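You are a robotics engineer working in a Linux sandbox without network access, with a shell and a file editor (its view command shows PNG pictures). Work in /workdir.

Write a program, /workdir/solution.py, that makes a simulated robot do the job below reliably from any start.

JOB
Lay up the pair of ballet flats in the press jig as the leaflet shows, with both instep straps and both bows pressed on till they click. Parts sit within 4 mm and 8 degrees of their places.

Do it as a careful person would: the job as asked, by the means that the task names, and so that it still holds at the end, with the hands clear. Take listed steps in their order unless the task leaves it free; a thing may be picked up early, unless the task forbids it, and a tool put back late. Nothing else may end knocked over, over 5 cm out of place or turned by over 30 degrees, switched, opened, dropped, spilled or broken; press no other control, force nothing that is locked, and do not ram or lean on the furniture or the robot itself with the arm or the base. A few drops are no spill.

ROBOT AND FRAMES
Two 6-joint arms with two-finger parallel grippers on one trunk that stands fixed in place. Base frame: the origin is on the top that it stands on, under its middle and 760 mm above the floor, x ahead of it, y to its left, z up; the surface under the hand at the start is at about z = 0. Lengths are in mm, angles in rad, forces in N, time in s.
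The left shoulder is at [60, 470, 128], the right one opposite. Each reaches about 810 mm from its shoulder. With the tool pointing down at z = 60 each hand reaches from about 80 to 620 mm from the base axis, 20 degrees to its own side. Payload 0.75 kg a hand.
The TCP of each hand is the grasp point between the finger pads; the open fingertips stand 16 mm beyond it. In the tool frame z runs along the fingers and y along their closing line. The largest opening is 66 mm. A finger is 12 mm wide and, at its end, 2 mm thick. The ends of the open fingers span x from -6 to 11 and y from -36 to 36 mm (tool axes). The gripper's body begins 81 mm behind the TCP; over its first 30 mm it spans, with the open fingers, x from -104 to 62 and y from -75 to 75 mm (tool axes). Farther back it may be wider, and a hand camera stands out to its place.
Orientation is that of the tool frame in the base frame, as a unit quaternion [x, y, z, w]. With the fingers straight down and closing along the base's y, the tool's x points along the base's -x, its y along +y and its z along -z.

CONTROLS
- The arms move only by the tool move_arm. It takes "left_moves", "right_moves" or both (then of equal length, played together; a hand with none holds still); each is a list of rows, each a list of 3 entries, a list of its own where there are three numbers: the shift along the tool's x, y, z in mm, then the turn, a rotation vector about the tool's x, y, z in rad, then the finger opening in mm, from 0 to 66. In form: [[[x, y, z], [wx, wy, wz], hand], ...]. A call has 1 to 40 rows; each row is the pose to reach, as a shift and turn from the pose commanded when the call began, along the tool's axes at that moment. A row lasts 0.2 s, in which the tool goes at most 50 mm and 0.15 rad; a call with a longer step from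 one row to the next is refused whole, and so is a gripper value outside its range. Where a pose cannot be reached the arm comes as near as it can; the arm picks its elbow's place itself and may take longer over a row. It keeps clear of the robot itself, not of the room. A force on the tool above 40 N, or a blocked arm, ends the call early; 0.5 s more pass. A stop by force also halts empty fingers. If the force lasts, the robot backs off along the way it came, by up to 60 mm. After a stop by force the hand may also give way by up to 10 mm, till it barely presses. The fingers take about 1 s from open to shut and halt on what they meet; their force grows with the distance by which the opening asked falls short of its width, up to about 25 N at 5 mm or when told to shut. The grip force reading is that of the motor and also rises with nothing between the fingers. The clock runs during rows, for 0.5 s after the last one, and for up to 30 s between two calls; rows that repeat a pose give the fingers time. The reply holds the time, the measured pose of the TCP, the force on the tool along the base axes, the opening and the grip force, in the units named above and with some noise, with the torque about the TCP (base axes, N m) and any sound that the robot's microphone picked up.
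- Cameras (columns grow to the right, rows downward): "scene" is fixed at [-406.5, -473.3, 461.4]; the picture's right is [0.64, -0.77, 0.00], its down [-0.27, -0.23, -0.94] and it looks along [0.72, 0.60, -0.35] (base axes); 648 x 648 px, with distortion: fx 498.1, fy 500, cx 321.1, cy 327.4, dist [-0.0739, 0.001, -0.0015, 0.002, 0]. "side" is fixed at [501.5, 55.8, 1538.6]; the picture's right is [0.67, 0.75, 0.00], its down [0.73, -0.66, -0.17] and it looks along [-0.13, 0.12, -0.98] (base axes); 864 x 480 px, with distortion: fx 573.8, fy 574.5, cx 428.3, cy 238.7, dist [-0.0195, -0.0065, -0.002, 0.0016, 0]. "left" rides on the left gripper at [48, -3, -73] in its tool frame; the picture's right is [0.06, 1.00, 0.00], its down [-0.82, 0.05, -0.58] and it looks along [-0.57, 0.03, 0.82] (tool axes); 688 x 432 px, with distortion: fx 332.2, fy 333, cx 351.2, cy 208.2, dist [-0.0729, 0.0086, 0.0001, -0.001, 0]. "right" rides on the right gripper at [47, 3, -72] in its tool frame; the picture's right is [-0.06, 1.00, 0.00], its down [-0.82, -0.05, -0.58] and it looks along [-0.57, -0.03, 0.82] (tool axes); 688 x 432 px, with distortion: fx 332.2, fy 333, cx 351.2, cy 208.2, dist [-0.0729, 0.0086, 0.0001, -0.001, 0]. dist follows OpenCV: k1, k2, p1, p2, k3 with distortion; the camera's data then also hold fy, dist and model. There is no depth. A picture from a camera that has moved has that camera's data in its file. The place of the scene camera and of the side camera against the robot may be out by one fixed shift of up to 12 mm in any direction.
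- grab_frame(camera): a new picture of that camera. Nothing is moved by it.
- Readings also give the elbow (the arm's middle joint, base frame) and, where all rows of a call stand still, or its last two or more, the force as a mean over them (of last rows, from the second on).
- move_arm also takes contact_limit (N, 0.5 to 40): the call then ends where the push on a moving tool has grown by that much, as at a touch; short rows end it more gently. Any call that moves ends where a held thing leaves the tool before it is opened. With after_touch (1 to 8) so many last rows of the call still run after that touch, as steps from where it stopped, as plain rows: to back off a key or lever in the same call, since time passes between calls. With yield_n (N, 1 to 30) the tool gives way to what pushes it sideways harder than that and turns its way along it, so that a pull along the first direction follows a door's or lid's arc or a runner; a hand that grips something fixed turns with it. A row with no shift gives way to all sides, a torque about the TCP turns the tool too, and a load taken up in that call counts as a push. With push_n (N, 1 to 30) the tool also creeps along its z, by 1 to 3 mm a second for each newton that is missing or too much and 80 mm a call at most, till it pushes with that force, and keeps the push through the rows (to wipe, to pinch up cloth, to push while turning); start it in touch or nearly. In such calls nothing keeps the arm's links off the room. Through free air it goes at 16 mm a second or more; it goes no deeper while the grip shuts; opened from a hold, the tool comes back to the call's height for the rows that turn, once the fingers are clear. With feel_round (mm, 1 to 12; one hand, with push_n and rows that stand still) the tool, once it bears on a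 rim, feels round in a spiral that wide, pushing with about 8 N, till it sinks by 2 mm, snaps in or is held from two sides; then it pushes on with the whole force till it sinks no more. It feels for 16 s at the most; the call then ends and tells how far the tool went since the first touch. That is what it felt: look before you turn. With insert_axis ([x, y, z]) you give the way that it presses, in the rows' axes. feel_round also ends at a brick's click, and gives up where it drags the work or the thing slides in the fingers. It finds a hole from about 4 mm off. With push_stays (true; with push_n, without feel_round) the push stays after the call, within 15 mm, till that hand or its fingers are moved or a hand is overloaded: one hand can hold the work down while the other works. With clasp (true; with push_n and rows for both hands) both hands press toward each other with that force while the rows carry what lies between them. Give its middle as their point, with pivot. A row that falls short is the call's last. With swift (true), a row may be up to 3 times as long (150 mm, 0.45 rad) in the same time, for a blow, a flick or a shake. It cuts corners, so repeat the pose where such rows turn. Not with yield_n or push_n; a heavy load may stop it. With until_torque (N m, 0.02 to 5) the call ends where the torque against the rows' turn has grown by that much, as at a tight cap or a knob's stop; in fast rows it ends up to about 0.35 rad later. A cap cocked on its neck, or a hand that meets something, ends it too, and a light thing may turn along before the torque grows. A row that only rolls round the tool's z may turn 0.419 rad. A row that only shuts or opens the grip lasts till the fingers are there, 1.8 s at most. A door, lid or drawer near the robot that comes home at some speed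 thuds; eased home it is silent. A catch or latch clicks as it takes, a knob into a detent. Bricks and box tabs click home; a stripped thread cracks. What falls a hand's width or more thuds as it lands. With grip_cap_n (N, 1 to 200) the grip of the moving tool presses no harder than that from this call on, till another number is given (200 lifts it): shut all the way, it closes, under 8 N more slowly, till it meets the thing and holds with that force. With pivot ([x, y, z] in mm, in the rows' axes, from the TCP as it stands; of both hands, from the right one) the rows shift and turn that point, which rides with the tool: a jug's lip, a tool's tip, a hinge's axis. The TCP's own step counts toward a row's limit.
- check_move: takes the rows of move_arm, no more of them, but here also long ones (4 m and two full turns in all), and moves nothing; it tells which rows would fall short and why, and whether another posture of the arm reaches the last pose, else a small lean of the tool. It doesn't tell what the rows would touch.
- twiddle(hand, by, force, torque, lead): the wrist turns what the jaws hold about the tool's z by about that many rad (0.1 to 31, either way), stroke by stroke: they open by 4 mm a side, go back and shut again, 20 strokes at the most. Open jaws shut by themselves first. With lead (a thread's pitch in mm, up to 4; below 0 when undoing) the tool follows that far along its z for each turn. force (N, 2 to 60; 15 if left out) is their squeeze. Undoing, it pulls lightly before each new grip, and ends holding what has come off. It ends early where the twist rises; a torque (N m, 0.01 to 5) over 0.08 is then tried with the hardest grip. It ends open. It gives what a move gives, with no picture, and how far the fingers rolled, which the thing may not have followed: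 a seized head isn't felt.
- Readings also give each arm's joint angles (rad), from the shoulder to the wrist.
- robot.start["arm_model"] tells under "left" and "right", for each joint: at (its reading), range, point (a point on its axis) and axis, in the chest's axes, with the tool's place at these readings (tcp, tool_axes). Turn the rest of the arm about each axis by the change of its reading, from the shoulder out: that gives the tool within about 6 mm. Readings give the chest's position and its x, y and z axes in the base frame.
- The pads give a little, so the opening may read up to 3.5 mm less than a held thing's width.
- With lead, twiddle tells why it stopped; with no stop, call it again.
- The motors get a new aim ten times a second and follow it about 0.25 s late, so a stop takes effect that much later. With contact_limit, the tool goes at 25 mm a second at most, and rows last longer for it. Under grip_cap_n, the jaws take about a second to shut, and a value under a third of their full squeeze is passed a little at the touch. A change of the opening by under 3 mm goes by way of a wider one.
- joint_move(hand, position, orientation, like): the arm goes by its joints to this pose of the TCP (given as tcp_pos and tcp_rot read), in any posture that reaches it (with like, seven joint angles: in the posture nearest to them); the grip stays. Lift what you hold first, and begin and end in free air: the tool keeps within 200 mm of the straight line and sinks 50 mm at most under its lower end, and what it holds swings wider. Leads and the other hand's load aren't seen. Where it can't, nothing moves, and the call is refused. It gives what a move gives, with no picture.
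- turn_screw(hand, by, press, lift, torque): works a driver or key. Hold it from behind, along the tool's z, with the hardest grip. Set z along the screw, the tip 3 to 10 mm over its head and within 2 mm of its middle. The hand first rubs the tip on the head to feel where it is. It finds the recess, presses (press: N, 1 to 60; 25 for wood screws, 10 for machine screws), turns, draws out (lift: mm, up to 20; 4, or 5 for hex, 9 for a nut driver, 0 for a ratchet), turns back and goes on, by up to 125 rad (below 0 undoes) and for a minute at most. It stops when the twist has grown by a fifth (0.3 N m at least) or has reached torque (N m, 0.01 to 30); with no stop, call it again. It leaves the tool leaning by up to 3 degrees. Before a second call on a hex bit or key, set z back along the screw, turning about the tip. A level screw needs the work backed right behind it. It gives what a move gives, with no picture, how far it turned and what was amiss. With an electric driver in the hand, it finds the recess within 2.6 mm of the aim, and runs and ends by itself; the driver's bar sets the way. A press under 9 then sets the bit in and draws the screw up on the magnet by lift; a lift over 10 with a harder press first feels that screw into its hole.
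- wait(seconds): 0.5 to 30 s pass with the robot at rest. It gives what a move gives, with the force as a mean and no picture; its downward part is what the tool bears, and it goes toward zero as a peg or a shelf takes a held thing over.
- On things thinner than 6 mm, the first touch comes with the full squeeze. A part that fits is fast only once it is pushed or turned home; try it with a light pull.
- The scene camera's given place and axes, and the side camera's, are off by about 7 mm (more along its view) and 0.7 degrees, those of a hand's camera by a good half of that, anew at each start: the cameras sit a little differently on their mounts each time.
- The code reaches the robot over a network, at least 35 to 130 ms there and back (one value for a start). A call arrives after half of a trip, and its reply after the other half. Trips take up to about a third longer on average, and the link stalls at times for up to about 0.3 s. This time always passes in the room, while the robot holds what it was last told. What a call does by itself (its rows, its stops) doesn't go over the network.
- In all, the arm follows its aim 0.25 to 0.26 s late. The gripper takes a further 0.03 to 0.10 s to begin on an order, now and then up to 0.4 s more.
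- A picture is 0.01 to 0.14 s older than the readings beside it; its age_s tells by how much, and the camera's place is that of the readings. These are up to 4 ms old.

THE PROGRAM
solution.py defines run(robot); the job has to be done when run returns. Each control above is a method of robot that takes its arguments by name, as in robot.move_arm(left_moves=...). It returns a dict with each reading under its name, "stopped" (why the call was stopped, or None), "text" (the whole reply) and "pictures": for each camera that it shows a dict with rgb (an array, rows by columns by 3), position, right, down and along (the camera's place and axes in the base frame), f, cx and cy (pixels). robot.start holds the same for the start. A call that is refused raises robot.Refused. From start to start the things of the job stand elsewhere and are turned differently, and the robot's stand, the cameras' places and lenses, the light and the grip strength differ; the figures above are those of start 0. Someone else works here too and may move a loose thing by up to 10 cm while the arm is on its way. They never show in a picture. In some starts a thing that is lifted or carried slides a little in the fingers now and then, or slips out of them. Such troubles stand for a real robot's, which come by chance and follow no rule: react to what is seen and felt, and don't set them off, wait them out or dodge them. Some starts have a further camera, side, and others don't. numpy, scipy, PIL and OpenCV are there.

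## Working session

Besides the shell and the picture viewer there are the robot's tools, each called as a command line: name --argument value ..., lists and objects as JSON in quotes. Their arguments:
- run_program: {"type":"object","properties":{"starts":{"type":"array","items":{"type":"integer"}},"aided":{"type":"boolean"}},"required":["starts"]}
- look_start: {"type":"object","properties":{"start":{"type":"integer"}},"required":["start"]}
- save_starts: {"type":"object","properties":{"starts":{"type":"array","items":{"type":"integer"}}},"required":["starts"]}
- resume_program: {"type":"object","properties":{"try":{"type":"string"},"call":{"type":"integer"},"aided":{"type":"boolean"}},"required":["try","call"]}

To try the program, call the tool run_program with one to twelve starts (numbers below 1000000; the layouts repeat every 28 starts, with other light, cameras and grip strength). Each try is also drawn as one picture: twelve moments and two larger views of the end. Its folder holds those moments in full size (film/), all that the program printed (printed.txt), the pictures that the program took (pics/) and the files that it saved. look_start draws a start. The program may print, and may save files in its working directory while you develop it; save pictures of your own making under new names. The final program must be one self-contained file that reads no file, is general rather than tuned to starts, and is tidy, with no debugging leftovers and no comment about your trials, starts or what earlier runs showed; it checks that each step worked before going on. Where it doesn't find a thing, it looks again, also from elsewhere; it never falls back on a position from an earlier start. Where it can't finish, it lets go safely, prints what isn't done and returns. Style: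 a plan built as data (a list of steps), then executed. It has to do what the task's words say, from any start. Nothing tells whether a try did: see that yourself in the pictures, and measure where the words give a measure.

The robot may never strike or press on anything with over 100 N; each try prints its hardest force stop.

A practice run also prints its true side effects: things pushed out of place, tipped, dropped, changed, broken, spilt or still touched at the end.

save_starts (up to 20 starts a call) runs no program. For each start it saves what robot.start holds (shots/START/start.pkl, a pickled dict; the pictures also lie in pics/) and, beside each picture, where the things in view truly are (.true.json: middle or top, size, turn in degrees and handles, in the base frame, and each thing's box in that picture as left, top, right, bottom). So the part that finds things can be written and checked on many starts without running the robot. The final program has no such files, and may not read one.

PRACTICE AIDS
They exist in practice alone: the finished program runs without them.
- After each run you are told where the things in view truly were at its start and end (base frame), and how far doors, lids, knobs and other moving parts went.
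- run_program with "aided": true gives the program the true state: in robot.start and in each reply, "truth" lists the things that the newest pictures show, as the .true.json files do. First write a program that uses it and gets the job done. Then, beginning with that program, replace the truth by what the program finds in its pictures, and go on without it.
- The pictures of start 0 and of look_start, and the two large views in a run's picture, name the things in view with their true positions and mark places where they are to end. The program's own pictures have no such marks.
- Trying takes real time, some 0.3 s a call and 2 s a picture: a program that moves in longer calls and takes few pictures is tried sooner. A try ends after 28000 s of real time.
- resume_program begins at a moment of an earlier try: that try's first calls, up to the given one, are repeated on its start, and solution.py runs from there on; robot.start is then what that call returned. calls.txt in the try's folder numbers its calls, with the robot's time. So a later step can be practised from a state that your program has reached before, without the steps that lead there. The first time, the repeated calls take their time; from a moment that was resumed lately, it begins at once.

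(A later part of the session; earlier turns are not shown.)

```bash
cd /workdir && cat src/g_sight.py src/h_finding.py
```

```text
# ---------------------------------------------------------------- following things in a picture

class Sight:
    """One picture of a hand's camera, with the joint readings and the opening at which it was taken."""

    def __init__(self, world, hand, q, picture, opening, dice):
        self.world, self.hand, self.q, self.picture, self.dice = world, hand, q, picture, dice
        self.fits = {}
        picture.hide_fingers(world.mounts[hand], opening)

    @property
    def camera(self):
        return self.world.tool(self.hand, self.q) @ self.world.mounts[self.hand]

    @property
    def things(self):
        return [thing for thing in self.world.things if {thing.holder, thing.finder} <= {None, self.hand}]

    def expected(self, thing):
        return inv(self.world.mounts[self.hand] if thing.holder else self.camera) @ thing.pose

    def share_shown(self, thing):
        points = probes_of("leaflet")[0][0] if thing.kind == "leaflet" else thing.points
        return self.picture.shows(carry(self.expected(thing), points)).mean()

    def size_shown(self, thing):
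        return self.share_shown(thing) * thing.size[:2].sum() / np.linalg.norm(self.expected(thing)[:3, 3])

    def cover(self, thing, material=None):
        """The pixels on which a thing should show, with a small margin; if it has this material, only those of it."""
        mask, T = np.zeros_like(self.picture.clear), self.expected(thing)
        shapes = [face for mesh in thing.meshes if mesh.material == material
                  for face in carry(T, mesh.points)[mesh.faces] if np.linalg.det(face) < 0] or [carry(T, thing.points)]
        if thing.kind == "leaflet":
            shapes = [np.linspace(shapes[0][:4], np.roll(shapes[0][:4], 1, 0), 20).reshape(-1, 3)]
        for points in (points[points[:, 2] > 10] for points in shapes):
            if len(points) > 2:
                cv2.fillConvexPoly(mask, cv2.convexHull(np.int32(self.picture.pixels(points).round())), 1)
        return cv2.dilate(mask, np.ones((5, 5))) > 0

    def heights(self, pixels):
        """The heights of what should show at these pixels."""
        camera, rays = self.camera, self.picture.rays(pixels)
        pieces = [piece for thing in self.things if thing.kind != "leaflet" and self.share_shown(thing) > 0
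                  for piece in pieces_of(thing.meshes, self.expected(thing))]
        depth = np.minimum(cast_rays(pieces, rays)[0], 1e4)
        return np.maximum(carry(camera, rays * depth[:, None])[:, 2], 0)

    def shows_underside(self, thing):
        """Whether a part that is taken to be upright is plain where its pins or its rib should show."""
        if thing.kind not in RELIEF or thing.topple:
            return False
        *halves, height = RELIEF[thing.kind]
        grid = np.meshgrid(*[np.arange(-half, half + 0.1, 0.5) for half in halves], height)
        points = carry(self.expected(thing), np.dstack(grid))
        shade = np.log(self.picture.colours(points).sum(2) + 24)
        contrast = np.percentile(np.abs(gaussian_filter(shade, 1) - gaussian_filter(shade, 3)), 99)
        return contrast < 0.06 and self.picture.shows(points).all()

    def sunk(self, thing):
        """By how much a thin thing is supposed to lie below what bears it, which would hide it."""
        if thing.holder or thing.size[2] > 6:
            return 0.0
        points = carry(thing.pose, thing.points[::len(thing.points) // 12] * [0.7, 0.7, 0])
        others = [other for other in self.things if other is not thing and not other.holder and gap(other.pose, thing.pose) < 130]
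        depth = np.median(ground(others, points) - points[:, 2])
        return depth if 0 < depth < 5 else 0.0

    def others(self, thing):
        """The pieces of the other things that may lie before or behind this one."""
        def box(points):
            xy = points[:, :2] / np.maximum(points[:, 2:], 1e-3)
            return xy.min(0), xy.max(0)

        low, high = box(carry(self.expected(thing), thing.points))
        pieces, lowered = [], pose(self.expected(thing)[:3, 2] * -self.sunk(thing))
        for other in self.things:
            if other is not thing:
                T = lowered @ self.expected(other)
                points = carry(T, other.points)
                start, end = box(points)
                if points[:, 2].max() > 10 and (start < high + 0.05).all() and (end > low - 0.05).all():
                    pieces += pieces_of(other.meshes, T)
        return pieces

    def fit(self, thing, extra=np.zeros(6)):
        """Fits a thing near its expected pose, which may be out by an extra doubt; tells how great a surprise that is."""
        self.world.wander(self.hand, self.q)
        _, slopes = self.world.in_tool(self.hand, self.q, thing)
        expected = self.expected(thing)
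        narrow = slopes @ self.world.covariance @ slopes.T + self.floor(thing, expected)
        wide = narrow + np.diag(extra ** 2)
        fit = Fit(self.picture, thing.meshes, expected, wide, self.others(thing), self.dice)
        step = pose_step(inv(expected) @ fit.pose)
        fit.surprise, fit.jump = step @ np.linalg.solve(wide, step), step @ np.linalg.solve(narrow, step)
        return fit

    @staticmethod
    def floor(thing, T):
        """The covariance that no number of marks brings down, since shapes and edges are only known so well."""
        size = thing.size[:2]
        ray = inv(T)[:3, 3]
        distance = np.linalg.norm(ray)
        edged_by_shadow = thing.kind == "shank" and thing.topple == UPSIDE_DOWN
        blur = 0.1 + 0.0006 * distance + 0.5 * edged_by_shadow
        floor = np.diag(np.r_[[blur] * 3, 3 * blur / size[1], 3 * blur / size[0], 1.5 * blur / size.max()] ** 2)
        floor[:3, :3] += np.outer(ray, ray) * (2 * blur / size.mean()) ** 2
        return floor

    def take_in(self, thing, fit):
        _, slopes = self.world.in_tool(self.hand, self.q, thing)
        pull = fit.information @ pose_step(inv(self.expected(thing)) @ fit.pose) + fit.pull
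        damping = np.linalg.inv(np.eye(6) + fit.information @ self.floor(thing, fit.pose))
        self.world.update(slopes, damping @ fit.information, damping @ pull)

    def follow(self, thing, *extras, limit=30):
        """Looks for a thing where it is expected, then ever farther off, and takes in what is seen."""
        extra, fit = None, self.fit(thing)
        for doubt in extras:
            if fit.quality > LOOKS[thing.kind].quality + 0.1 and fit.surprise < 12:
                break
            other = self.fit(thing, doubt)
            if other.surprise < 30 and (other.quality > fit.quality + 0.04 or fit.surprise > 12):
                extra, fit = doubt, other
        self.fits[thing] = fit
        if fit.quality < 0.75 * LOOKS[thing.kind].quality or fit.surprise > limit:
            return False
        if extra is not None and fit.jump > 12:
            self.world.loosen(thing, extra)
        self.take_in(thing, fit)
        return True

    def follow_all(self, but=(), most=5):
        """Follows the things that show largest; those that are not quite where the others suggest may have slid."""
        things = [thing for thing in self.things if not thing.holder and not thing.covered and thing not in but]
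        things = [thing for thing in things if thing.kind != "leaflet" and self.share_shown(thing) > 0.2]
        things = sorted(things, key=self.size_shown, reverse=True)[:most]
        agreed = [thing for thing in things if self.follow(thing, limit=12)]
        for thing in things:
            if self.fits[thing].surprise > 12:
                self.follow(thing, *[SLID] * bool(agreed and thing.kind in SEATS))


# ---------------------------------------------------------------- finding things in a picture

# For each kind: the material that betrays it, the height at which it is kept, the share of its edges that shows in a
# true fit, the turns (degrees) that its colour alone cannot tell apart, and the kinds that show the same colour.
Looks = collections.namedtuple("Looks", "material height quality turns alike")
LOOKS = {
    "insole": Looks("insole", PEDESTAL_TOP, 0.78, (0, 180), ()),
    "upper": Looks("pink", 0, 0.58, (0, 180), ()),
    "sole": Looks("sole", 0, 0.70, (0, 180), ("tray",)),
    "jig": Looks("rubber", 0, 0.62, (0, 180), ()),
    "leaflet": Looks("pink", 0, 0.65, (0,), ("upper",)),
    "tray": Looks("wood", 0, 0.65, (0,), ("sole",)),
    "heel": Looks("heel", 0, 0.78, (0, 60, 120, 180, 240, 300), ("upper",)),
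    "cushion": Looks("cushion", PEDESTAL_TOP, 0.78, (0, 90), ()),
    "gel": Looks("gel", PEDESTAL_TOP, 0.70, (0, 45, 90, 135), ()),
    "shank": Looks("steel", PEDESTAL_TOP, 0.78, (0,), ("jig",)),
    "strap": Looks("pink", 0, 0.72, (0,), ("upper",)),
    "bow": Looks("gold", 0, 0.60, (0, 30, 60, 90, 120, 150), ("upper", "strap")),
}
LARGE_KINDS = ("insole", "upper", "sole", "jig", "leaflet", "tray")


def on_work_area(points):
    x, y = points[..., 0], np.abs(points[..., 1])
    from_shoulder = np.hypot(x - shoulder("left")[0], y - shoulder("left")[1])
    return (x > -90) & (from_shoulder < 710) & (from_shoulder > 95) & (np.hypot(x, y) > 55)


@functools.lru_cache(None)
def probes_of(kind, topple=()):
    """Points that show the kind's material, and points round them that do not, each with the side it is seen from."""
    if kind == "leaflet":
        inside = on_leaflet([(u + du, v + dv) for u, v in LEAFLET_SHOES for du, dv in ((0, 0), (2, 3), (-2, -3))])
        outside = on_leaflet([(u, v) for u in (-160, -50, -10, 30, 60, 141, 170) for v in (25, 50, 75, 100)])
        return [(points, np.tile([-1.0, 0, 0.6], (len(points), 1))) for points in (inside, outside)]
    meshes = [mesh for mesh in meshes_of(kind, 1, topple) if mesh.material == LOOKS[kind].material]
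    corners = np.vstack([mesh.points[mesh.faces] for mesh in meshes])
    normals = np.cross(corners[:, 1] - corners[:, 0], corners[:, 2] - corners[:, 0])
    area = np.linalg.norm(normals, axis=1) * (unit(normals)[:, 2] > -0.3)
    dice = np.random.default_rng(0)
    face = np.searchsorted(np.cumsum(area), (np.arange(60) + 0.5) / 60 * area.sum())
    inside = (dice.dirichlet(np.ones(3), 60)[..., None] * corners[face]).sum(1), unit(normals[face])
    plan = np.zeros((300, 300), np.uint8)
    for triangle in corners:
        cv2.fillConvexPoly(plan, np.int32(triangle[:, :2].round() + 150), 1)
    margin = int(np.clip(np.sqrt(plan.sum()) / 10, 3, 7))
    plan = cv2.dilate(plan, cv2.getStructuringElement(cv2.MORPH_ELLIPSE, (2 * margin + 1,) * 2))
    border = np.vstack(cv2.findContours(plan, cv2.RETR_EXTERNAL, cv2.CHAIN_APPROX_NONE)[0])[:, 0] - 150.0
    border = border[np.linspace(0, len(border), 36, endpoint=False).astype(int)]
    points = corners.reshape(-1, 3)
    distance = np.linalg.norm(border[:, None] - points[:, :2], axis=2)
    nearby = distance < distance.min(1, keepdims=True) + 5
    outward = ring(unit(grown(border, -1) - border), 0)
    outside = np.vstack([ring(border, np.where(nearby, points[:, 2], np.inf).min(1)),
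                         ring(border, np.where(nearby, points[:, 2], 0).max(1))])
    return inside, (outside, np.vstack([outward, -outward]) + [0, 0, 0.2])


def colour_scores(picture, layer, camera, probes, places, height):
    """For places (x, y, turn): how much more a thing's material shows on it than round it."""
    c, s, zero = np.cos(places[:, 2]), np.sin(places[:, 2]), np.zeros(len(places))
    turns = np.stack([c, -s, zero, s, c, zero, zero, zero, zero + 1], 1).reshape(-1, 3, 3)
    offsets = ring(places[:, :2], height) - camera[:3, 3]
    to_camera = np.float32(turns.transpose(0, 2, 1) @ camera[:3, :3])
    eyes = np.float32(-(offsets[:, None] @ turns))
    means, shares = [], []
    for points, normals in probes:
        rays = np.float32(points) - eyes
        facing = (rays * np.float32(normals)).sum(2) < 0
        value, shown = np.moveaxis(picture.sample(layer, rays @ to_camera), 2, 0) * facing
        means.append(value.sum(1) / (shown.sum(1) + 1))
        shares.append(shown.sum(1) / (facing.sum(1) + 1e-6))
    return (means[0] - means[1]) * np.minimum(np.minimum(*shares) / 0.75, 1) ** 0.7


def colour_layer(sight, kind, astray):
    """For each pixel how much it looks like this kind and like nothing known, and whether it tells anything."""
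    looks, picture = LOOKS[kind], sight.picture
    known = np.zeros(picture.clear.shape, bool)
    for thing in sorted(sight.things, key=lambda thing: thing.pose[2, 3]):
        if thing.kind in (kind, "leaflet") + looks.alike:
            known[sight.cover(thing, looks.material if astray else None)] = True
        elif astray and thing.kind in HANDED:
            known[sight.cover(thing)] = False
    alike = picture.layer(looks.material) * (picture.oddness() if astray and looks.material == "steel" else 1)
    return np.float32(np.dstack([alike * ~known, picture.clear & ~(known & astray)]))


def colour_places(sight, kind, within, astray=False, topple=()):
    """Poses at which the colours of the picture would fit a thing of this kind, each with its score."""
    picture, camera, dice = sight.picture, sight.camera, sight.dice
    layer, probes, found = colour_layer(sight, kind, astray), probes_of(kind, topple), []
    count, labels, boxes, _ = cv2.connectedComponentsWithStats(np.uint8(layer[..., 0] > 0.5))
    anchors = probes[0][0]
    breadth = np.ptp(anchors[:, :2], axis=0)
    for label in 1 + np.argsort(-boxes[1:, cv2.CC_STAT_AREA])[:12]:
        if boxes[label, cv2.CC_STAT_AREA] < 8:
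            break
        pixels = np.argwhere(labels == label)[:, ::-1]
        some = pixels[dice.integers(len(pixels), size=600)]
        resting_share = 20 if topple and kind in HANDED else 75
        height = np.percentile(sight.heights(some[:60]), resting_share) + 2 if astray else LOOKS[kind].height
        rays = picture.rays(some) @ camera[:3, :3].T
        anchor, turn = anchors[dice.integers(len(anchors), size=600)], dice.uniform(-np.pi, np.pi, 600)
        depth = (height + anchor[:, 2] - camera[2, 3]) / np.minimum(rays[:, 2], -1e-3)
        if kind != "leaflet" and len(pixels) * (np.median(depth) / picture.focal) ** 2 < 0.06 * breadth.prod():
            continue
        spot = (camera[:3, 3] + rays * depth[:, None]) @ [1, 1j, 0] - anchor @ [1, 1j, 0] * np.exp(1j * turn)
        places = np.c_[spot.real, spot.imag, turn]
        places = places[within(places)]
        if len(places) < 20:
            continue
        jitter = np.array([0.12 * breadth.min() + 1] * 2 + [0.15])
        for _ in range(4):
            scores = colour_scores(picture, layer, camera, probes, places, height)
            best = np.argsort(-scores)[:16]
            top, score = places[best], scores[best[0]]
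            if score < 0.15:
                break
            places, jitter = np.vstack([top, np.repeat(top, 14, 0) + dice.normal(size=(224, 3)) * jitter]), 0.55 * jitter
        if score > (0.25 if astray else 0.35):
            found.append((score, flat(top[0, 0], top[0, 1], height, top[0, 2])))
    return found


def take_in_all(sights, thing, doubt):
    """Adds a thing, fits it in each of the sights and notes how well it shows in these."""
    sights[0].world.add(sights[0].hand, sights[0].q, thing, doubt)
    thing.quality, scores, weights = 0.0, [], []
    for sight in sights:
        fit = sight.fit(thing)
        if fit.quality > 0.4 and fit.surprise < 30:
            sight.take_in(thing, fit)
        elif not scores:
            return
        scores.append((fit.quality, fit.weakest) if fit.surprise < 30 else (0, 0))
        weights.append(fit.count)
    if sum(weights) > (60 if thing.kind in LARGE_KINDS else 14):
        thing.quality, thing.weakest = np.average(scores, 0, weights)


def tried_out(sights, thing, doubt):
    """A thing as it would be fitted in these sights, with the quality of that, while the world stays as it is."""
    with sights[0].world.supposing():
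        take_in_all(sights, thing, doubt)
    return thing


def best_sights(sights, first, thing):
    others = (sight for sight in sights if sight is not first and sight.share_shown(thing) > 0.45)
    return [first] + sorted(others, key=lambda sight: -sight.size_shown(thing))[:2]


def best_variant(sights, kind, T, doubt, sides=(1, -1), topple=()):
    """Of the ways in which a thing of this kind could lie at T, the one that fits best."""
    variants = [Thing(kind, side, T @ flat(0, 0, 0, np.radians(turn)), topple)
                for side in (sides if kind in HANDED else (1,)) for turn in LOOKS[kind].turns]
    return max((tried_out(sights, thing, doubt) for thing in variants), key=lambda thing: thing.quality)


def level_doubt(kind):
    return spread(8, 0.4, 0.004, 0.08) if kind in LARGE_KINDS else spread(4, 0.4, 0.004, 0.22)


def discover(sights, kind, within=on_work_area):
    """Adds the things of this kind that the sights show and the world does not know yet; returns them."""
    places = sorted((entry + (sight,) for sight in sights for entry in colour_places(sight, kind, within)),
                    key=lambda entry: -entry[0])
    tried, new, apart = [], [], 45 if kind in LARGE_KINDS else 22
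    for _, T, sight in places[:14]:
        known = [thing.pose for thing in sight.things if thing.kind == kind and not thing.holder]
        if any(gap(T, other) < apart for other in known) or sum(gap(T, other) < 15 for other in tried) > 2:
            continue
        tried.append(T)
        chosen = best_sights(sights, sight, Thing(kind, 1, T))
        thing = best_variant(chosen, kind, T, level_doubt(kind))
        if thing.quality > LOOKS[kind].quality:
            thing.pose = flat(*thing.pose[:2, 3], T[2, 3], heading(thing.pose))
            take_in_all(chosen, thing, level_doubt(kind))
            new.append(thing)
            if kind in ("jig", "leaflet"):
                break
    return new


def must_lie_level(part, things):
    """Whether a part is thin and has nothing near it to lean on."""
    points = carry(part.pose, part.points)
    return part.size[2] < 6 and all(thing_distance(other, points).min() > 6 for other in things if other.kind != "leaflet")


def credibility(stray, things):
    """A stray's quality, less what speaks against it: a side with no edge, nothing to rest on, or too steep a lean."""
    points = carry(stray.pose, stray.points * [0.9, 0.9, 1])
    points = np.vstack([points, (points + stray.middle) / 2])
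    clearance = (points[:, 2] - ground(things, points)).min()
    part = stray.on_nearest_face()
    steep = lean(part.pose) > (0.42 if must_lie_level(part, things) else 0.95)
    return min(stray.quality, stray.weakest + 0.15) - np.clip(0.03 * abs(clearance) - 0.1, 0, 0.2) - 0.35 * steep


def strays(sights, kind, side, within):
    """Ways in which a part may lie that has fallen or been moved, toppled or on other things; the likeliest first."""
    found, doubt = [], np.maximum(level_doubt(kind), spread(0, 7, 0.14 if kind in LARGE_KINDS else 0.2, 0))
    most = 3 if kind in LARGE_KINDS else 6
    for topple in ((), *SOUGHT.get(kind, ())):
        for sight in sights:
            for _, T in sorted(colour_places(sight, kind, within, True, topple), key=lambda entry: -entry[0])[:most]:
                stray = best_variant(best_sights(sights, sight, Thing(kind, 1, T)), kind, T, doubt, (side,), topple)
                stray.quality = credibility(stray, sight.things)
                if all(np.linalg.norm(stray.middle - other.middle) > 9 for other in sight.world.all_of(kind)):
                    found.append(stray)
    return sorted(found, key=lambda thing: -thing.quality + 0.04 * (kind in HANDED and thing.topple == UPSIDE_DOWN))


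def adopt(sights, stray):
    """Adds a stray part to the world; as lying level on what is under it, if that fits about as well."""
    world, sights = sights[0].world, sorted(sights, key=lambda sight: -sight.size_shown(stray))
    part = stray.on_nearest_face()
    height = np.percentile(ground(world.things, carry(part.pose, part.points)), 97)
    level = Thing(part.kind, part.side, flat(*part.pose[:2, 3], height, heading(part.pose)), part.topple)
    doubt = np.maximum(level_doubt(part.kind), spread(0, 1.5, 0.06, 0))
    as_level = credibility(tried_out(sights, level, level_doubt(part.kind)), world.things)
    if as_level > stray.quality - 0.04 or must_lie_level(part, world.things):
        part.pose, doubt = flat(*level.pose[:2, 3], height, heading(level.pose)), level_doubt(part.kind)
    part.handled = part.strayed = True
    take_in_all(sights, part, doubt)
    if not part.quality:
        world.forget(part)


def turn_over(sight, thing):
    """Takes a part as lying upside down on its pins or its rib, within the same outline."""
    turned = Thing(thing.kind, thing.side, thing.pose @ flat(0, 0, RELIEF[thing.kind][2] - thing.size[2], np.pi), UPSIDE_DOWN)
    turned.quality = sight.fits[thing].quality
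    sight.world.lose(thing, thing.pose[:3, 3])
    adopt([sight], turned)


def find_tray(sights, insole):
    """The tray lies under the insole, with the small parts on the shoe's outer side."""
    x, y = INSOLE_ON_TRAY
    tray = Thing("tray", 1, insole.pose @ flat(-x, -y * insole.side, -PEDESTAL_TOP, np.pi * (insole.side < 0)))
    chosen = sorted(sights, key=lambda sight: -sight.size_shown(tray))[:3]
    take_in_all(chosen, tray, spread(3, 0.4, 0.004, 0.02))
    if tray.quality < LOOKS["tray"].quality:
        sights[0].world.forget(tray)


def over(things, margin=0.0):
    """A test of whether points lie, in plan, within the bounds of any of these things."""
    def test(points):
        hits = np.zeros(len(points), bool)
        for thing in things:
            local = carry(inv(thing.pose), ring(points[:, :2], 0))[:, :2]
            hits |= ((local > thing.points[:, :2].min(0) - margin) & (local < thing.points[:, :2].max(0) + margin)).all(1)
        return hits
    return test


def survey_alone(sights):
    """Works out one arm's errors from the large parts, then finds these anew with the errors known."""
    world, hand = sights[0].world, sights[0].hand

    def near(points):
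        return on_work_area(points) & (np.linalg.norm(points[:, :2] - shoulder(hand)[:2], axis=1) < 760)

    for sight in sights:
        sight.follow_all()
        for kind in ("insole", "upper", "sole"):
            for thing in discover([sight], kind, near):
                thing.finder = hand
    world.start_anew(hand)
    for kind in ("insole", "upper", "sole", "jig"):
        for thing in discover(sights, kind, near):
            thing.finder = hand


def join_surveys(world):
    """Makes one thing of each that both arms have found, which ties the arms' frames together."""
    left, right = ([thing for thing in world.things if thing.finder == hand] for hand in HANDS)
    pairs = [(a, b) for a in left for b in right if (a.kind, a.side) == (b.kind, b.side) and gap(a.pose, b.pose) < 100]
    for pair in sorted(pairs, key=lambda pair: LOOKS[pair[0].kind].quality - min(thing.quality for thing in pair)):
        worse, better = sorted(pair, key=lambda thing: thing.quality)
        if worse in world.things and better in world.things:
            world.tie(worse, better, np.eye(4), spread(1, 1, 0.01, 0.01))
            world.forget(worse)
    for thing in sorted(world.things, key=lambda thing: thing.quality):
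        thing.finder = None
        if any(other is not thing and other.kind == thing.kind and gap(other.pose, thing.pose) < 35 for other in world.things):
            world.forget(thing)


def agreement(sights):
    """From 0 to 1: how well the large parts, as they are known, fit in all of these sights."""
    fits = [sight.fit(thing) for sight in sights for thing in sight.things if thing.kind in HANDED and sight.share_shown(thing) > 0.4]
    return sum(fit.quality * fit.count for fit in fits) / (sum(fit.count for fit in fits) + 50)


def take_stock(sights):
    world = sights[0].world
    for hand in HANDS:
        survey_alone([sight for sight in sights if sight.hand == hand])
    join_surveys(world)
    discover(sights, "insole")
    for insole in world.all_of("insole"):
        find_tray(sights, insole)
    trays = world.all_of("tray")
    for sole in world.all_of("sole"):
        if over(trays)(sole.pose[None, :3, 3]):
            world.forget(sole)
    for kind in ("upper", "sole", "leaflet"):
        discover(sights, kind)
    for sight in sights:
        sight.follow_all()
    for kind in ("heel", "strap", "bow", "cushion", "gel", "shank"):
        discover(sights, kind, over(trays) if LOOKS[kind].height else on_work_area)
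```

```bash
cd /workdir && cat src/l_worker.py
```

```text
# ---------------------------------------------------------------- the work

HOVER = 15.0
PRESS_TRIES = [(0, 0), (0, 0), (1.2, 0), (-1.2, 0), (0, 1.1), (0, -1.1), (2.3, 0), (-2.3, 0), (1.3, 1.3), (-1.3, -1.3),
               (1.3, -1.3), (-1.3, 1.3)]
BENCH = Thing("bench", 1, pose())

# The action names a method of the worker; that makes one try and returns the steps that are to take this one's place.
Step = collections.namedtuple("Step", "action kind side", defaults=("", 0))


class Aim(collections.namedtuple("Aim", "base place stop")):
    """A place in the frame of another thing, and the height there below which no fingertip can go."""

    @property
    def target(self):
        return self.base.pose @ self.place

    def tool(self, load):
        T = self.target @ inv(load.pose)
        tips = carry(inv(self.base.pose) @ T, FINGERTIP + [[-5, 0, 0], [5, 0, 0]])
        return raised(T, max(self.stop + 0.4 - tips[:, 2].min(), 0))

    def turned_to(self, thing):
        """The same aim turned half round, if the thing is the same either way and lies nearer to that."""
        turned = thing.kind in SAME_TURNED_ROUND and (inv(self.target) @ thing.pose)[0, 0] < 0
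        return self._replace(place=self.place @ flat(0, 0, 0, np.pi * turned))

    def miss(self, arm):
        return misfit(arm.load, arm.tool @ arm.load.pose, self.target)[0]


class Worker:
    def __init__(self, robot):
        self.robot, self.world, self.dice = robot, World(), np.random.default_rng(1)
        self.arms = {hand: Arm(robot, self.world, hand) for hand in HANDS}
        self.casts, self.laid, self.phantoms = {}, {}, collections.defaultdict(list)
        self.bow_upside_down, self.work_disturbed = False, False

    def known(self, kind):
        return [thing for thing in self.world.all_of(kind) if thing not in self.laid.values()]

    def use(self, arm):
        """Gets the other arm out of the way."""
        for other in self.arms.values():
            if other is not arm:
                other.park()
        return arm

    # ------------------------------------------------------------ looking

    def look(self, arm, but=()):
        """Takes a picture, and with the known things in it makes sure of where the hand is."""
        picture = Picture(arm.picture(), self.casts[arm.hand])
        sight = Sight(self.world, arm.hand, arm.q, picture, arm.width, self.dice)
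        sight.follow_all(but)
        return sight

    def look_round(self, arm, turn):
        """Takes pictures all round an arm's base and of the middle of the bench, and finds the camera's mount."""
        side, shots = SIDE[arm.hand], []
        views = [down(*shoulder(arm.hand)[:2] + 190 * np.array([np.cos(b), np.sin(b)]), 325, b, -0.21)
                 for b in np.radians([-35, -70, -105, 0, 35, 70, 105]) * side + turn]
        views[3:3] = [down(230, 130 * side, 200, -0.44 * side), down(310, 190 * side, 170, -1.4 * side)]
        for T in views:
            arm.go_near(T)
            shots.append((arm.picture(), arm.q, arm.width))
        arm.set_opening(30)
        shots.append((arm.picture(), arm.q, arm.width))
        arm.set_opening(WIDE_OPEN)
        self.casts[arm.hand] = cast = np.median([unit(Picture.bench_colour(data["rgb"])) for data, _, _ in shots], 0)
        fingers = [(Picture(data, cast), Marks.of_fingers(opening)) for data, _, opening in (shots[5], shots[-1])]
        self.world.mounts[arm.hand] = fit_mount(fingers, arm.given_mount)
        return [Sight(self.world, arm.hand, q, Picture(data, cast), opening, self.dice) for data, q, opening in shots[:-1]]

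    def view_of(self, arm, point, height):
        out = point[:2] - shoulder(arm.hand)[:2]
        distance = np.linalg.norm(out)
        r = np.clip(distance - 0.3 * height + 25, 170, 640 - 0.65 * height)
        tilt = np.clip(np.arctan2(distance - r + 48, height + 73) - 0.32, -0.3, 0.3)
        return down(*shoulder(arm.hand)[:2] + out * r / distance, height, np.arctan2(out[1], out[0]), tilt)

    def nearest_arm(self, point):
        return self.arms["left" if point[1] > 0 else "right"]

    def search_views(self, side, around):
        """Ever more views of the bench: first round a place where a thing was, then of all that the arms can reach."""
        if around is not None:
            arm = self.nearest_arm(around)
            yield arm, self.view_of(arm, around, 240)
            for angle in np.arange(4) * np.pi / 2:
                yield arm, self.view_of(arm, around + 85 * np.array([np.cos(angle), np.sin(angle), 0]), 170)
        for hand in HANDS[::side]:
            for radius, bearings in ((500, range(-100, 61, 20)), (270, range(105, -106, -35))):
                for b in np.radians(bearings) * SIDE[hand]:
                    point = shoulder(hand) + radius * np.array([np.cos(b), np.sin(b), 0]) + self.dice.uniform(-30, 30, 3)
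                    yield self.arms[hand], self.view_of(self.arms[hand], point, 180)

    def look_closely(self, arm, thing, yaw, but=()):
        """Looks at a thing from above, towards this yaw, and drawn back so that all of it shows."""
        size = thing.size.max()
        middle = carry(thing.pose, (0, 0, thing.size[2] / 3))
        self.use(arm).go_near(down(*middle + [0, 0, 61 + 0.3 * size], yaw) @ pose((10 + 0.25 * size, 0, 0)))
        return self.look(arm, but)

    def looks_round(self, arm, thing, but=()):
        """Close sights of a thing from ever more sides."""
        out = thing.pose[:2, 3] - shoulder(arm.hand)[:2]
        bearing = np.arctan2(out[1], out[0])
        first = np.sign(wrap(heading(arm.tool) + np.pi - bearing)) or 1
        for turn in (0.7, -0.7, 1.7, -1.7, 0):
            with contextlib.suppress(Mishap):
                yield self.look_closely(arm, thing, bearing + first * turn, but)

    def examine(self, guess):
        """Looks closely at what may be a stray part; returns the way in which it lies, if any, with these sights."""
        def near(points):
            return np.linalg.norm(points[:, :2] - guess.pose[:2, 3], axis=1) < 15 + 0.2 * guess.size.max()

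        sights = list(itertools.islice(self.looks_round(self.nearest_arm(guess.pose[:3, 3]), guess), 3))
        found = strays(sights, guess.kind, guess.side, near)[:1]
        return [(sights, stray) for stray in found if stray.quality > 0.8 * LOOKS[guess.kind].quality]

    def loose(self, kind, side):
        return [thing for thing in self.known(kind) if thing.side == side or kind not in HANDED]

    def is_missing(self, kind, side):
        if kind in SEATS and kind not in HANDED:
            return len(self.world.all_of(kind)) < 2
        return not self.loose(kind, side)

    def in_the_open(self, points):
        return on_work_area(points) & (cell_distance(self.world, ring(points[:, :2], 0)) > 8)

    def search(self, kind, side):
        """Looks till a missing thing shows clearly; a doubtful one is taken only if there is no better anywhere."""
        def worth(stray):
            return stray.quality - 0.0005 * np.linalg.norm(stray.middle - self.world.lost.get(kind, stray.middle))

        examined, doubtful, clear = list(self.phantoms[kind]), [], 0.95 * LOOKS[kind].quality
        for arm, T in self.search_views(side, self.world.lost.get(kind)):
            with contextlib.suppress(Mishap):
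                self.use(arm).go_near(T)
                sight = self.look(arm)
                if kind not in SEATS:
                    discover([sight], kind)
                for guess in strays([sight], kind, side, self.in_the_open)[:3] if kind in SEATS else ():
                    if guess.quality > 0.68 * clear and all(gap(guess.pose, T) > 15 for T in examined):
                        examined.append(guess.pose)
                        doubtful += self.examine(guess)
                        if doubtful and doubtful[-1][1].quality > clear:
                            adopt(*doubtful.pop())
                            break
            if not self.is_missing(kind, side):
                break
        if doubtful and self.is_missing(kind, side):
            adopt(*max(doubtful, key=lambda entry: worth(entry[1])))

    def find(self, kind, side):
        """A thing of this kind that is not laid yet: the one already at work on, else the one farthest to this side."""
        for thing in self.loose(kind, side):
            if thing.failures > 2:
                self.phantoms[kind].append(thing.pose)
                self.world.lose(thing, thing.pose[:3, 3])
        if self.is_missing(kind, side):
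            self.search(kind, side)
        if not self.loose(kind, side):
            self.phantoms[kind].clear()
            for thing in self.known(kind):
                self.world.forget(thing)
            raise NotFound(f"no {kind} is to be seen")
        if not self.is_missing(kind, side):
            self.world.lost.pop(kind, None)
        return max(self.loose(kind, side), key=lambda thing: (thing.handled, thing.pose[1, 3] * side))

    def sits(self, thing, aim, slack, arm=None):
        """Whether a part is seen to sit in its place; what seems amiss is looked at from further sides."""
        aim, seen = aim.turned_to(thing), 0
        for sight in self.looks_round(arm or self.nearest_arm(aim.target[:3, 3]), thing, [thing]):
            seen += sight.follow(thing, SLID)
            across, high = misfit(thing, thing.pose, aim.target)
            if seen >= 2 and across < 2.2 + slack and high < 2.0 + slack:
                return True
        if not seen:
            self.world.lose(thing, thing.pose[:3, 3])
        return False

    # ------------------------------------------------------------ picking up and putting down

    def pick(self, thing, hold):
        arm = self.use(hold.arm)
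        try:
            self.reach_for(thing, hold)
            self.grasp(thing, hold)
        except Mishap:
            self.world.failed_holds.append((arm.hand, thing.pose @ hold.tool))
            thing.failures += 1
            raise
        self.world.take(arm.hand, arm.q, thing)
        arm.load, arm.hold, arm.held_width = thing, hold, arm.width
        self.centre_between_fingers(thing, hold)
        arm.rise(40)
        if thing.kind in LARGE_KINDS:
            self.look_with_load(arm)

    def reach_for(self, thing, hold):
        """Makes sure of a thing's place from ever nearer, and brings the open fingers exactly above their hold."""
        arm, grip, size = hold.arm, hold.grip, thing.size[0]
        over = max(thing.size[2] - grip.z, 0) + HOVER - 3
        arm.go_near(drawn_back(thing.pose @ hold.tool, 45 + 0.3 * size) @ pose((10 + 0.25 * size, 0, 0)))
        self.make_out(arm, thing, SLID, SHIFTED)
        arm.approach(arm.with_headroom(drawn_back(thing.pose @ hold.tool, over)), from_afar=True)
        self.make_out(arm, thing, SLID)
        arm.set_opening(grip.width + grip.gape)
        for turn in range(5):
            across, high = misfit(thing, drawn_back(arm.tool, -over) @ inv(hold.tool), thing.pose)
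            if across < 1.2 + 0.15 * turn and high < 6:
                break
            arm.approach(drawn_back(thing.pose @ hold.tool, over))

    def make_out(self, arm, thing, *extras):
        sight = self.look(arm, [thing])
        if not sight.follow(thing, *extras):
            self.world.lose(thing, thing.pose[:3, 3])
            raise Mishap(f"the {thing.kind} is not where it was")
        if thing.strayed and sight.shows_underside(thing):
            turn_over(sight, thing)
            raise Mishap(f"the {thing.kind} lies upside down")

    def grasp(self, thing, hold):
        """Comes down round a thing and shuts the fingers; a thin one is taken with the tips on what lies under it."""
        arm, grip, T = hold.arm, hold.grip, thing.pose @ hold.tool
        thing.handled, thing.relayed = True, False
        self.come_down(arm, drawn_back(T, 0.8 if grip.top - grip.z > 2.45 else -2.2))
        if arm.tool[2, 3] - T[2, 3] > 5:
            trouble = "the fingers do not get down round"
        else:
            arm.set_opening(0)
            trouble = None if -4.5 < arm.width - grip.width < 2.5 else f"the fingers shut to {arm.width:.0f} mm on"
        if trouble or self.world.clicked:
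            self.world.loosen(thing, SLID)
            arm.set_opening(max(grip.width + grip.gape, arm.width + 6))
            raise Mishap(f"{trouble or 'there is no need to lift'} the {thing.kind}")

    @staticmethod
    def come_down(arm, T):
        """Lowers the fingers till their height is right, or till they touch."""
        extra, free = 0.0, arm.push
        for _ in range(4):
            arm.lower(drawn_back(T, extra))
            miss = arm.tool[2, 3] - T[2, 3]
            if miss < 0.7 or arm.push > free + 5:
                break
            extra -= miss

    def centre_between_fingers(self, thing, hold):
        across = int(abs(hold.grip.turn) > 1)
        squeezed, held = spread(0.4, 0.3, 0.015, 0.05), spread(50, 50, 1, 0.015)
        squeezed[1 - across], held[1 - across], held[3 + across] = 2.0, 0.4, 0.02
        self.world.loosen(thing, squeezed)
        self.world.pin(thing, inv(hold.tool), held)

    def look_with_load(self, arm):
        if not arm.holds_load:
            raise Mishap(f"the {arm.load.kind} slipped out of the fingers")
        sight = self.look(arm)
        if not sight.follow(arm.load, SLID, SWUNG):
            raise Mishap(f"the {arm.load.kind} does not show in the fingers")
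        return sight

    def bring_near(self, arm, aim):
        arm.go_near(raised(aim.tool(arm.load), 70) @ pose((25, 0, 0)))
        fit = self.look_with_load(arm).fits.get(aim.base)
        if fit and fit.count > 50 and fit.quality < 0.3:
            self.work_disturbed = True
            raise Mishap(f"the {aim.base.kind} is not where it was")

    def line_up(self, arm, aim, from_afar):
        """Brings the load exactly above its aim."""
        arm.approach(raised(aim.tool(arm.load), HOVER), from_afar)
        self.look_with_load(arm)
        for turn in range(7):
            if aim.miss(arm) < 0.45 + 0.07 * turn:
                break
            arm.approach(raised(aim.tool(arm.load), HOVER))

    def put(self, arm, aim):
        """Brings the load down onto its aim, and sees that it has got there."""
        self.bring_near(arm, aim)
        for attempt in range(5):
            self.line_up(arm, aim, attempt == 0)
            arm.lower(aim.tool(arm.load))
            self.look_with_load(arm)
            if aim.miss(arm) < 1.2 + 0.3 * attempt:
                return
            arm.rise(HOVER + 10)
        raise Mishap(f"the {arm.load.kind} does not come to its place")

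    def press_on(self, arm, aim):
        """Presses the load onto its aim till it clicks; where it does not, tries again a little to the side."""
        self.bring_near(arm, aim)
        may_be_upside_down = arm.load.kind == "bow" and arm.load.strayed
        for attempt, (x, y) in enumerate(PRESS_TRIES[:4] if may_be_upside_down else PRESS_TRIES):
            beside = aim._replace(place=aim.place @ flat(x, y))
            self.line_up(arm, beside, attempt == 0)
            T = beside.tool(arm.load)
            for depth in range(0, 17, 2):
                arm.lower(raised(T, -depth))
                if self.world.clicked or arm.push > 17:
                    break
            if not self.world.clicked:
                self.work_disturbed = True
                arm.wait(1.0)
                arm.lower(raised(T, 2))
                arm.wait(0.5)
            if self.world.clicked:
                return
            arm.rise(HOVER + 10)
        self.bow_upside_down = may_be_upside_down and not self.world.clicked
        raise Mishap(f"the {arm.load.kind} does not click")

    def release(self, arm, target):
        """Lets go of the load, which should come to rest at the target's height, and backs off upwards."""
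        thing, arm.load = arm.load, None
        self.world.leave(arm.hand, arm.q, thing)
        thing.pose = raised(thing.pose, target[2, 3] - thing.pose[2, 3])
        self.world.loosen(thing, spread(0.8, 0.6, 0.02, 0.02))
        arm.set_opening(arm.width + 11)
        self.back_off(arm)

    @staticmethod
    def back_off(arm):
        arm.rise(arm.with_headroom(drawn_back(arm.tool, 35))[2, 3] - arm.tool[2, 3])
        if arm.width < WIDE_OPEN - 3:
            arm.set_opening(WIDE_OPEN)

    def relay(self, thing, target):
        """Sets a thing down, as upright as can be, on a free spot from which an arm can bring it to its target."""
        arms, tool = list(self.arms.values()), tool_on_part(thing, GRIPS[thing.kind][0], 0, 0)
        layers = sorted(arms, key=lambda arm: pose_cost(arm, thing, target @ tool, 0, False))
        layers = layers[:1] + [arm for arm in layers[1:] if pose_cost(arm, thing, target @ tool, 0, False) < 5]
        hold, spot = best_relay(holds_of(arms, thing, grips_of(thing), FETCHING_TILTS), thing, layers)
        if not hold:
            thing.failures += 1
            raise Mishap(f"the {thing.kind} cannot be fetched from where it lies")
        self.pick(thing, hold)
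        self.put(hold.arm, Aim(BENCH, spot, 0))
        self.release(hold.arm, spot)
        if thing.topple and thing.kind not in SNAPPING:
            self.world.lose(thing, spot[:3, 3])
        elif thing.topple:
            self.world.forget(thing)
            thing = come_to_rest(thing)
            self.world.add(hold.arm.hand, hold.arm.q, thing, spread(3, 0.4, 0.01, 0.05))
        thing.handled = thing.relayed = True

    def transfer(self, thing, hold, aim, slack):
        arm, snaps = hold.arm, thing.kind in SNAPPING
        self.pick(thing, hold)
        (self.press_on if snaps else self.put)(arm, aim)
        self.release(arm, aim.target)
        if not snaps and not self.sits(thing, aim, slack, arm):
            raise Mishap(f"the {thing.kind} does not sit in its place")

    def set_aside(self, arm):
        """Sets the load down on a free spot; since it may have swung in the fingers, it goes there high up."""
        thing, high = arm.load, 50 + 0.5 * arm.load.size.max()
        spots = sorted(free_spots([arm], thing)[:400], key=lambda entry: entry[0] + gap(entry[1], arm.tool) / 100)[:30]
        spot = min(spots, key=lambda entry: entry[0] + pose_cost(arm, thing, entry[1] @ arm.hold.tool, arm.width))[1]
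        thing.pose = inv(arm.hold.tool)
        T = Aim(BENCH, spot, 0).tool(thing)
        arm.rise(40)
        arm.go_near(raised(arm.tool, high - 30))
        arm.go_near(raised(T, high + 20))
        for height in np.arange(1, high, 5)[::-1]:
            arm.lower(raised(T, height))
            if arm.push > 11:
                break
        self.release(arm, spot)
        self.world.lose(thing, spot[:3, 3])

    def recover(self):
        """After a mishap: sets aside what is still held, notes what has fallen, and gets the hands clear."""
        for arm in self.arms.values():
            for last in (False, False, True):
                with contextlib.suppress(Mishap):
                    if arm.load:
                        arm.wait(1.0)
                        if arm.holds_load and not last:
                            self.set_aside(arm)
                            break
                        self.world.lose(arm.load, arm.tool[:3, 3])
                        arm.load = None
                    if not arm.parked:
                        self.back_off(arm)
                    break
        self.work_disturbed |= self.world.clicked

    # ------------------------------------------------------------ the steps

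    def aim_of(self, step):
        seat = SEATS[step.kind]
        base = self.laid.get((seat.base, step.side)) or self.find(seat.base, step.side)
        return Aim(base, place_of(step.kind, step.side), seat.stop)

    def cover(self, step, covered):
        for kind in COVERS.get(step.kind, ()):
            self.laid[kind, step.side].covered = covered

    def bring_along(self, thing):
        """What has clicked onto an upper is wherever that is."""
        for kind in SNAPPING if thing.kind == "upper" else ():
            if (kind, thing.side) in self.laid:
                place = lie_of(thing.kind, thing.side, thing.topple) @ place_of(kind, thing.side)
                self.world.seat(self.laid[kind, thing.side], thing, place, SEATED)

    def note_laid(self, step, thing):
        self.cover(step, True)
        self.laid[step.kind, step.side], self.world.clicked, self.world.failed_holds = thing, False, []
        self.bring_along(thing)
        return []

    def checks_due(self):
        """Steps that check all laid parts that show, for when something may have shifted the work."""
        self.work_disturbed = False
        return [Step("check", *key) for key, thing in self.laid.items() if not thing.covered]

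    def survey(self, step, slack):
        self.world.wipe()
        for arm in self.arms.values():
            arm.rise(max(290 - arm.tool[2, 3], 10))
            arm.park()
        sights = [sight for arm in self.arms.values() for sight in self.look_round(self.use(arm), 0.2 * np.sin(10 * slack))]
        take_stock(sights)
        for hand in HANDS:
            if agreement([sight for sight in sights if sight.hand == hand]) < 0.7 - slack / 2:
                raise Mishap(f"the pictures of the {hand} camera do not agree")
        return []

    def locate(self, step, slack):
        self.find(step.kind, 1)
        return []

    def lay(self, step, slack):
        """Makes one move with a part: into its place if it can go there at once, else to where it can."""
        aim, thing = self.aim_of(step), self.find(step.kind, step.side)
        off = misfit(thing, thing.pose, aim.turned_to(thing).target)[0]
        if self.world.clicked if step.kind in SNAPPING else off < 4 and not thing.topple and self.sits(thing, aim, slack):
            return self.note_laid(step, thing)
        thing = self.find(step.kind, step.side)
        self.bring_along(thing)
        on_work = over(self.world.all_of("jig"), 15)(thing.middle[None])[0]
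        if self.work_disturbed and not on_work:
            return self.checks_due() + [step]
        if self.bow_upside_down and step.kind == "bow":
            thing.topple, self.bow_upside_down = thing.topple or UPSIDE_DOWN, False
        self.work_disturbed |= on_work and off > 12
        direct = not thing.topple and not (self.work_disturbed and step.kind in COVERS)
        holds = holds_of(list(self.arms.values()), thing, GRIPS[step.kind][:1], TILTS) if direct else []
        choice = best_transfer(holds, thing, aim.target)
        if not choice or choice[0].cost > (20 if thing.relayed else 10):
            self.relay(thing, aim.target)
            return [step]
        self.transfer(thing, choice[0], aim._replace(place=aim.place @ choice[1]), slack)
        return self.note_laid(step, thing)

    def check(self, step, slack):
        """Has a laid part laid anew if it is clearly out of its place; what has clicked is fast unless it has popped."""
        fast = step.kind in SNAPPING and not self.world.popped
        if fast or self.sits(self.laid[step.kind, step.side], self.aim_of(step), slack + 1.4):
            return []
        del self.laid[step.kind, step.side]
        self.cover(step, False)
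        return [step._replace(action="lay")]

    def withdraw(self, step, slack):
        for arm in self.arms.values():
            arm.park()
        return []
```

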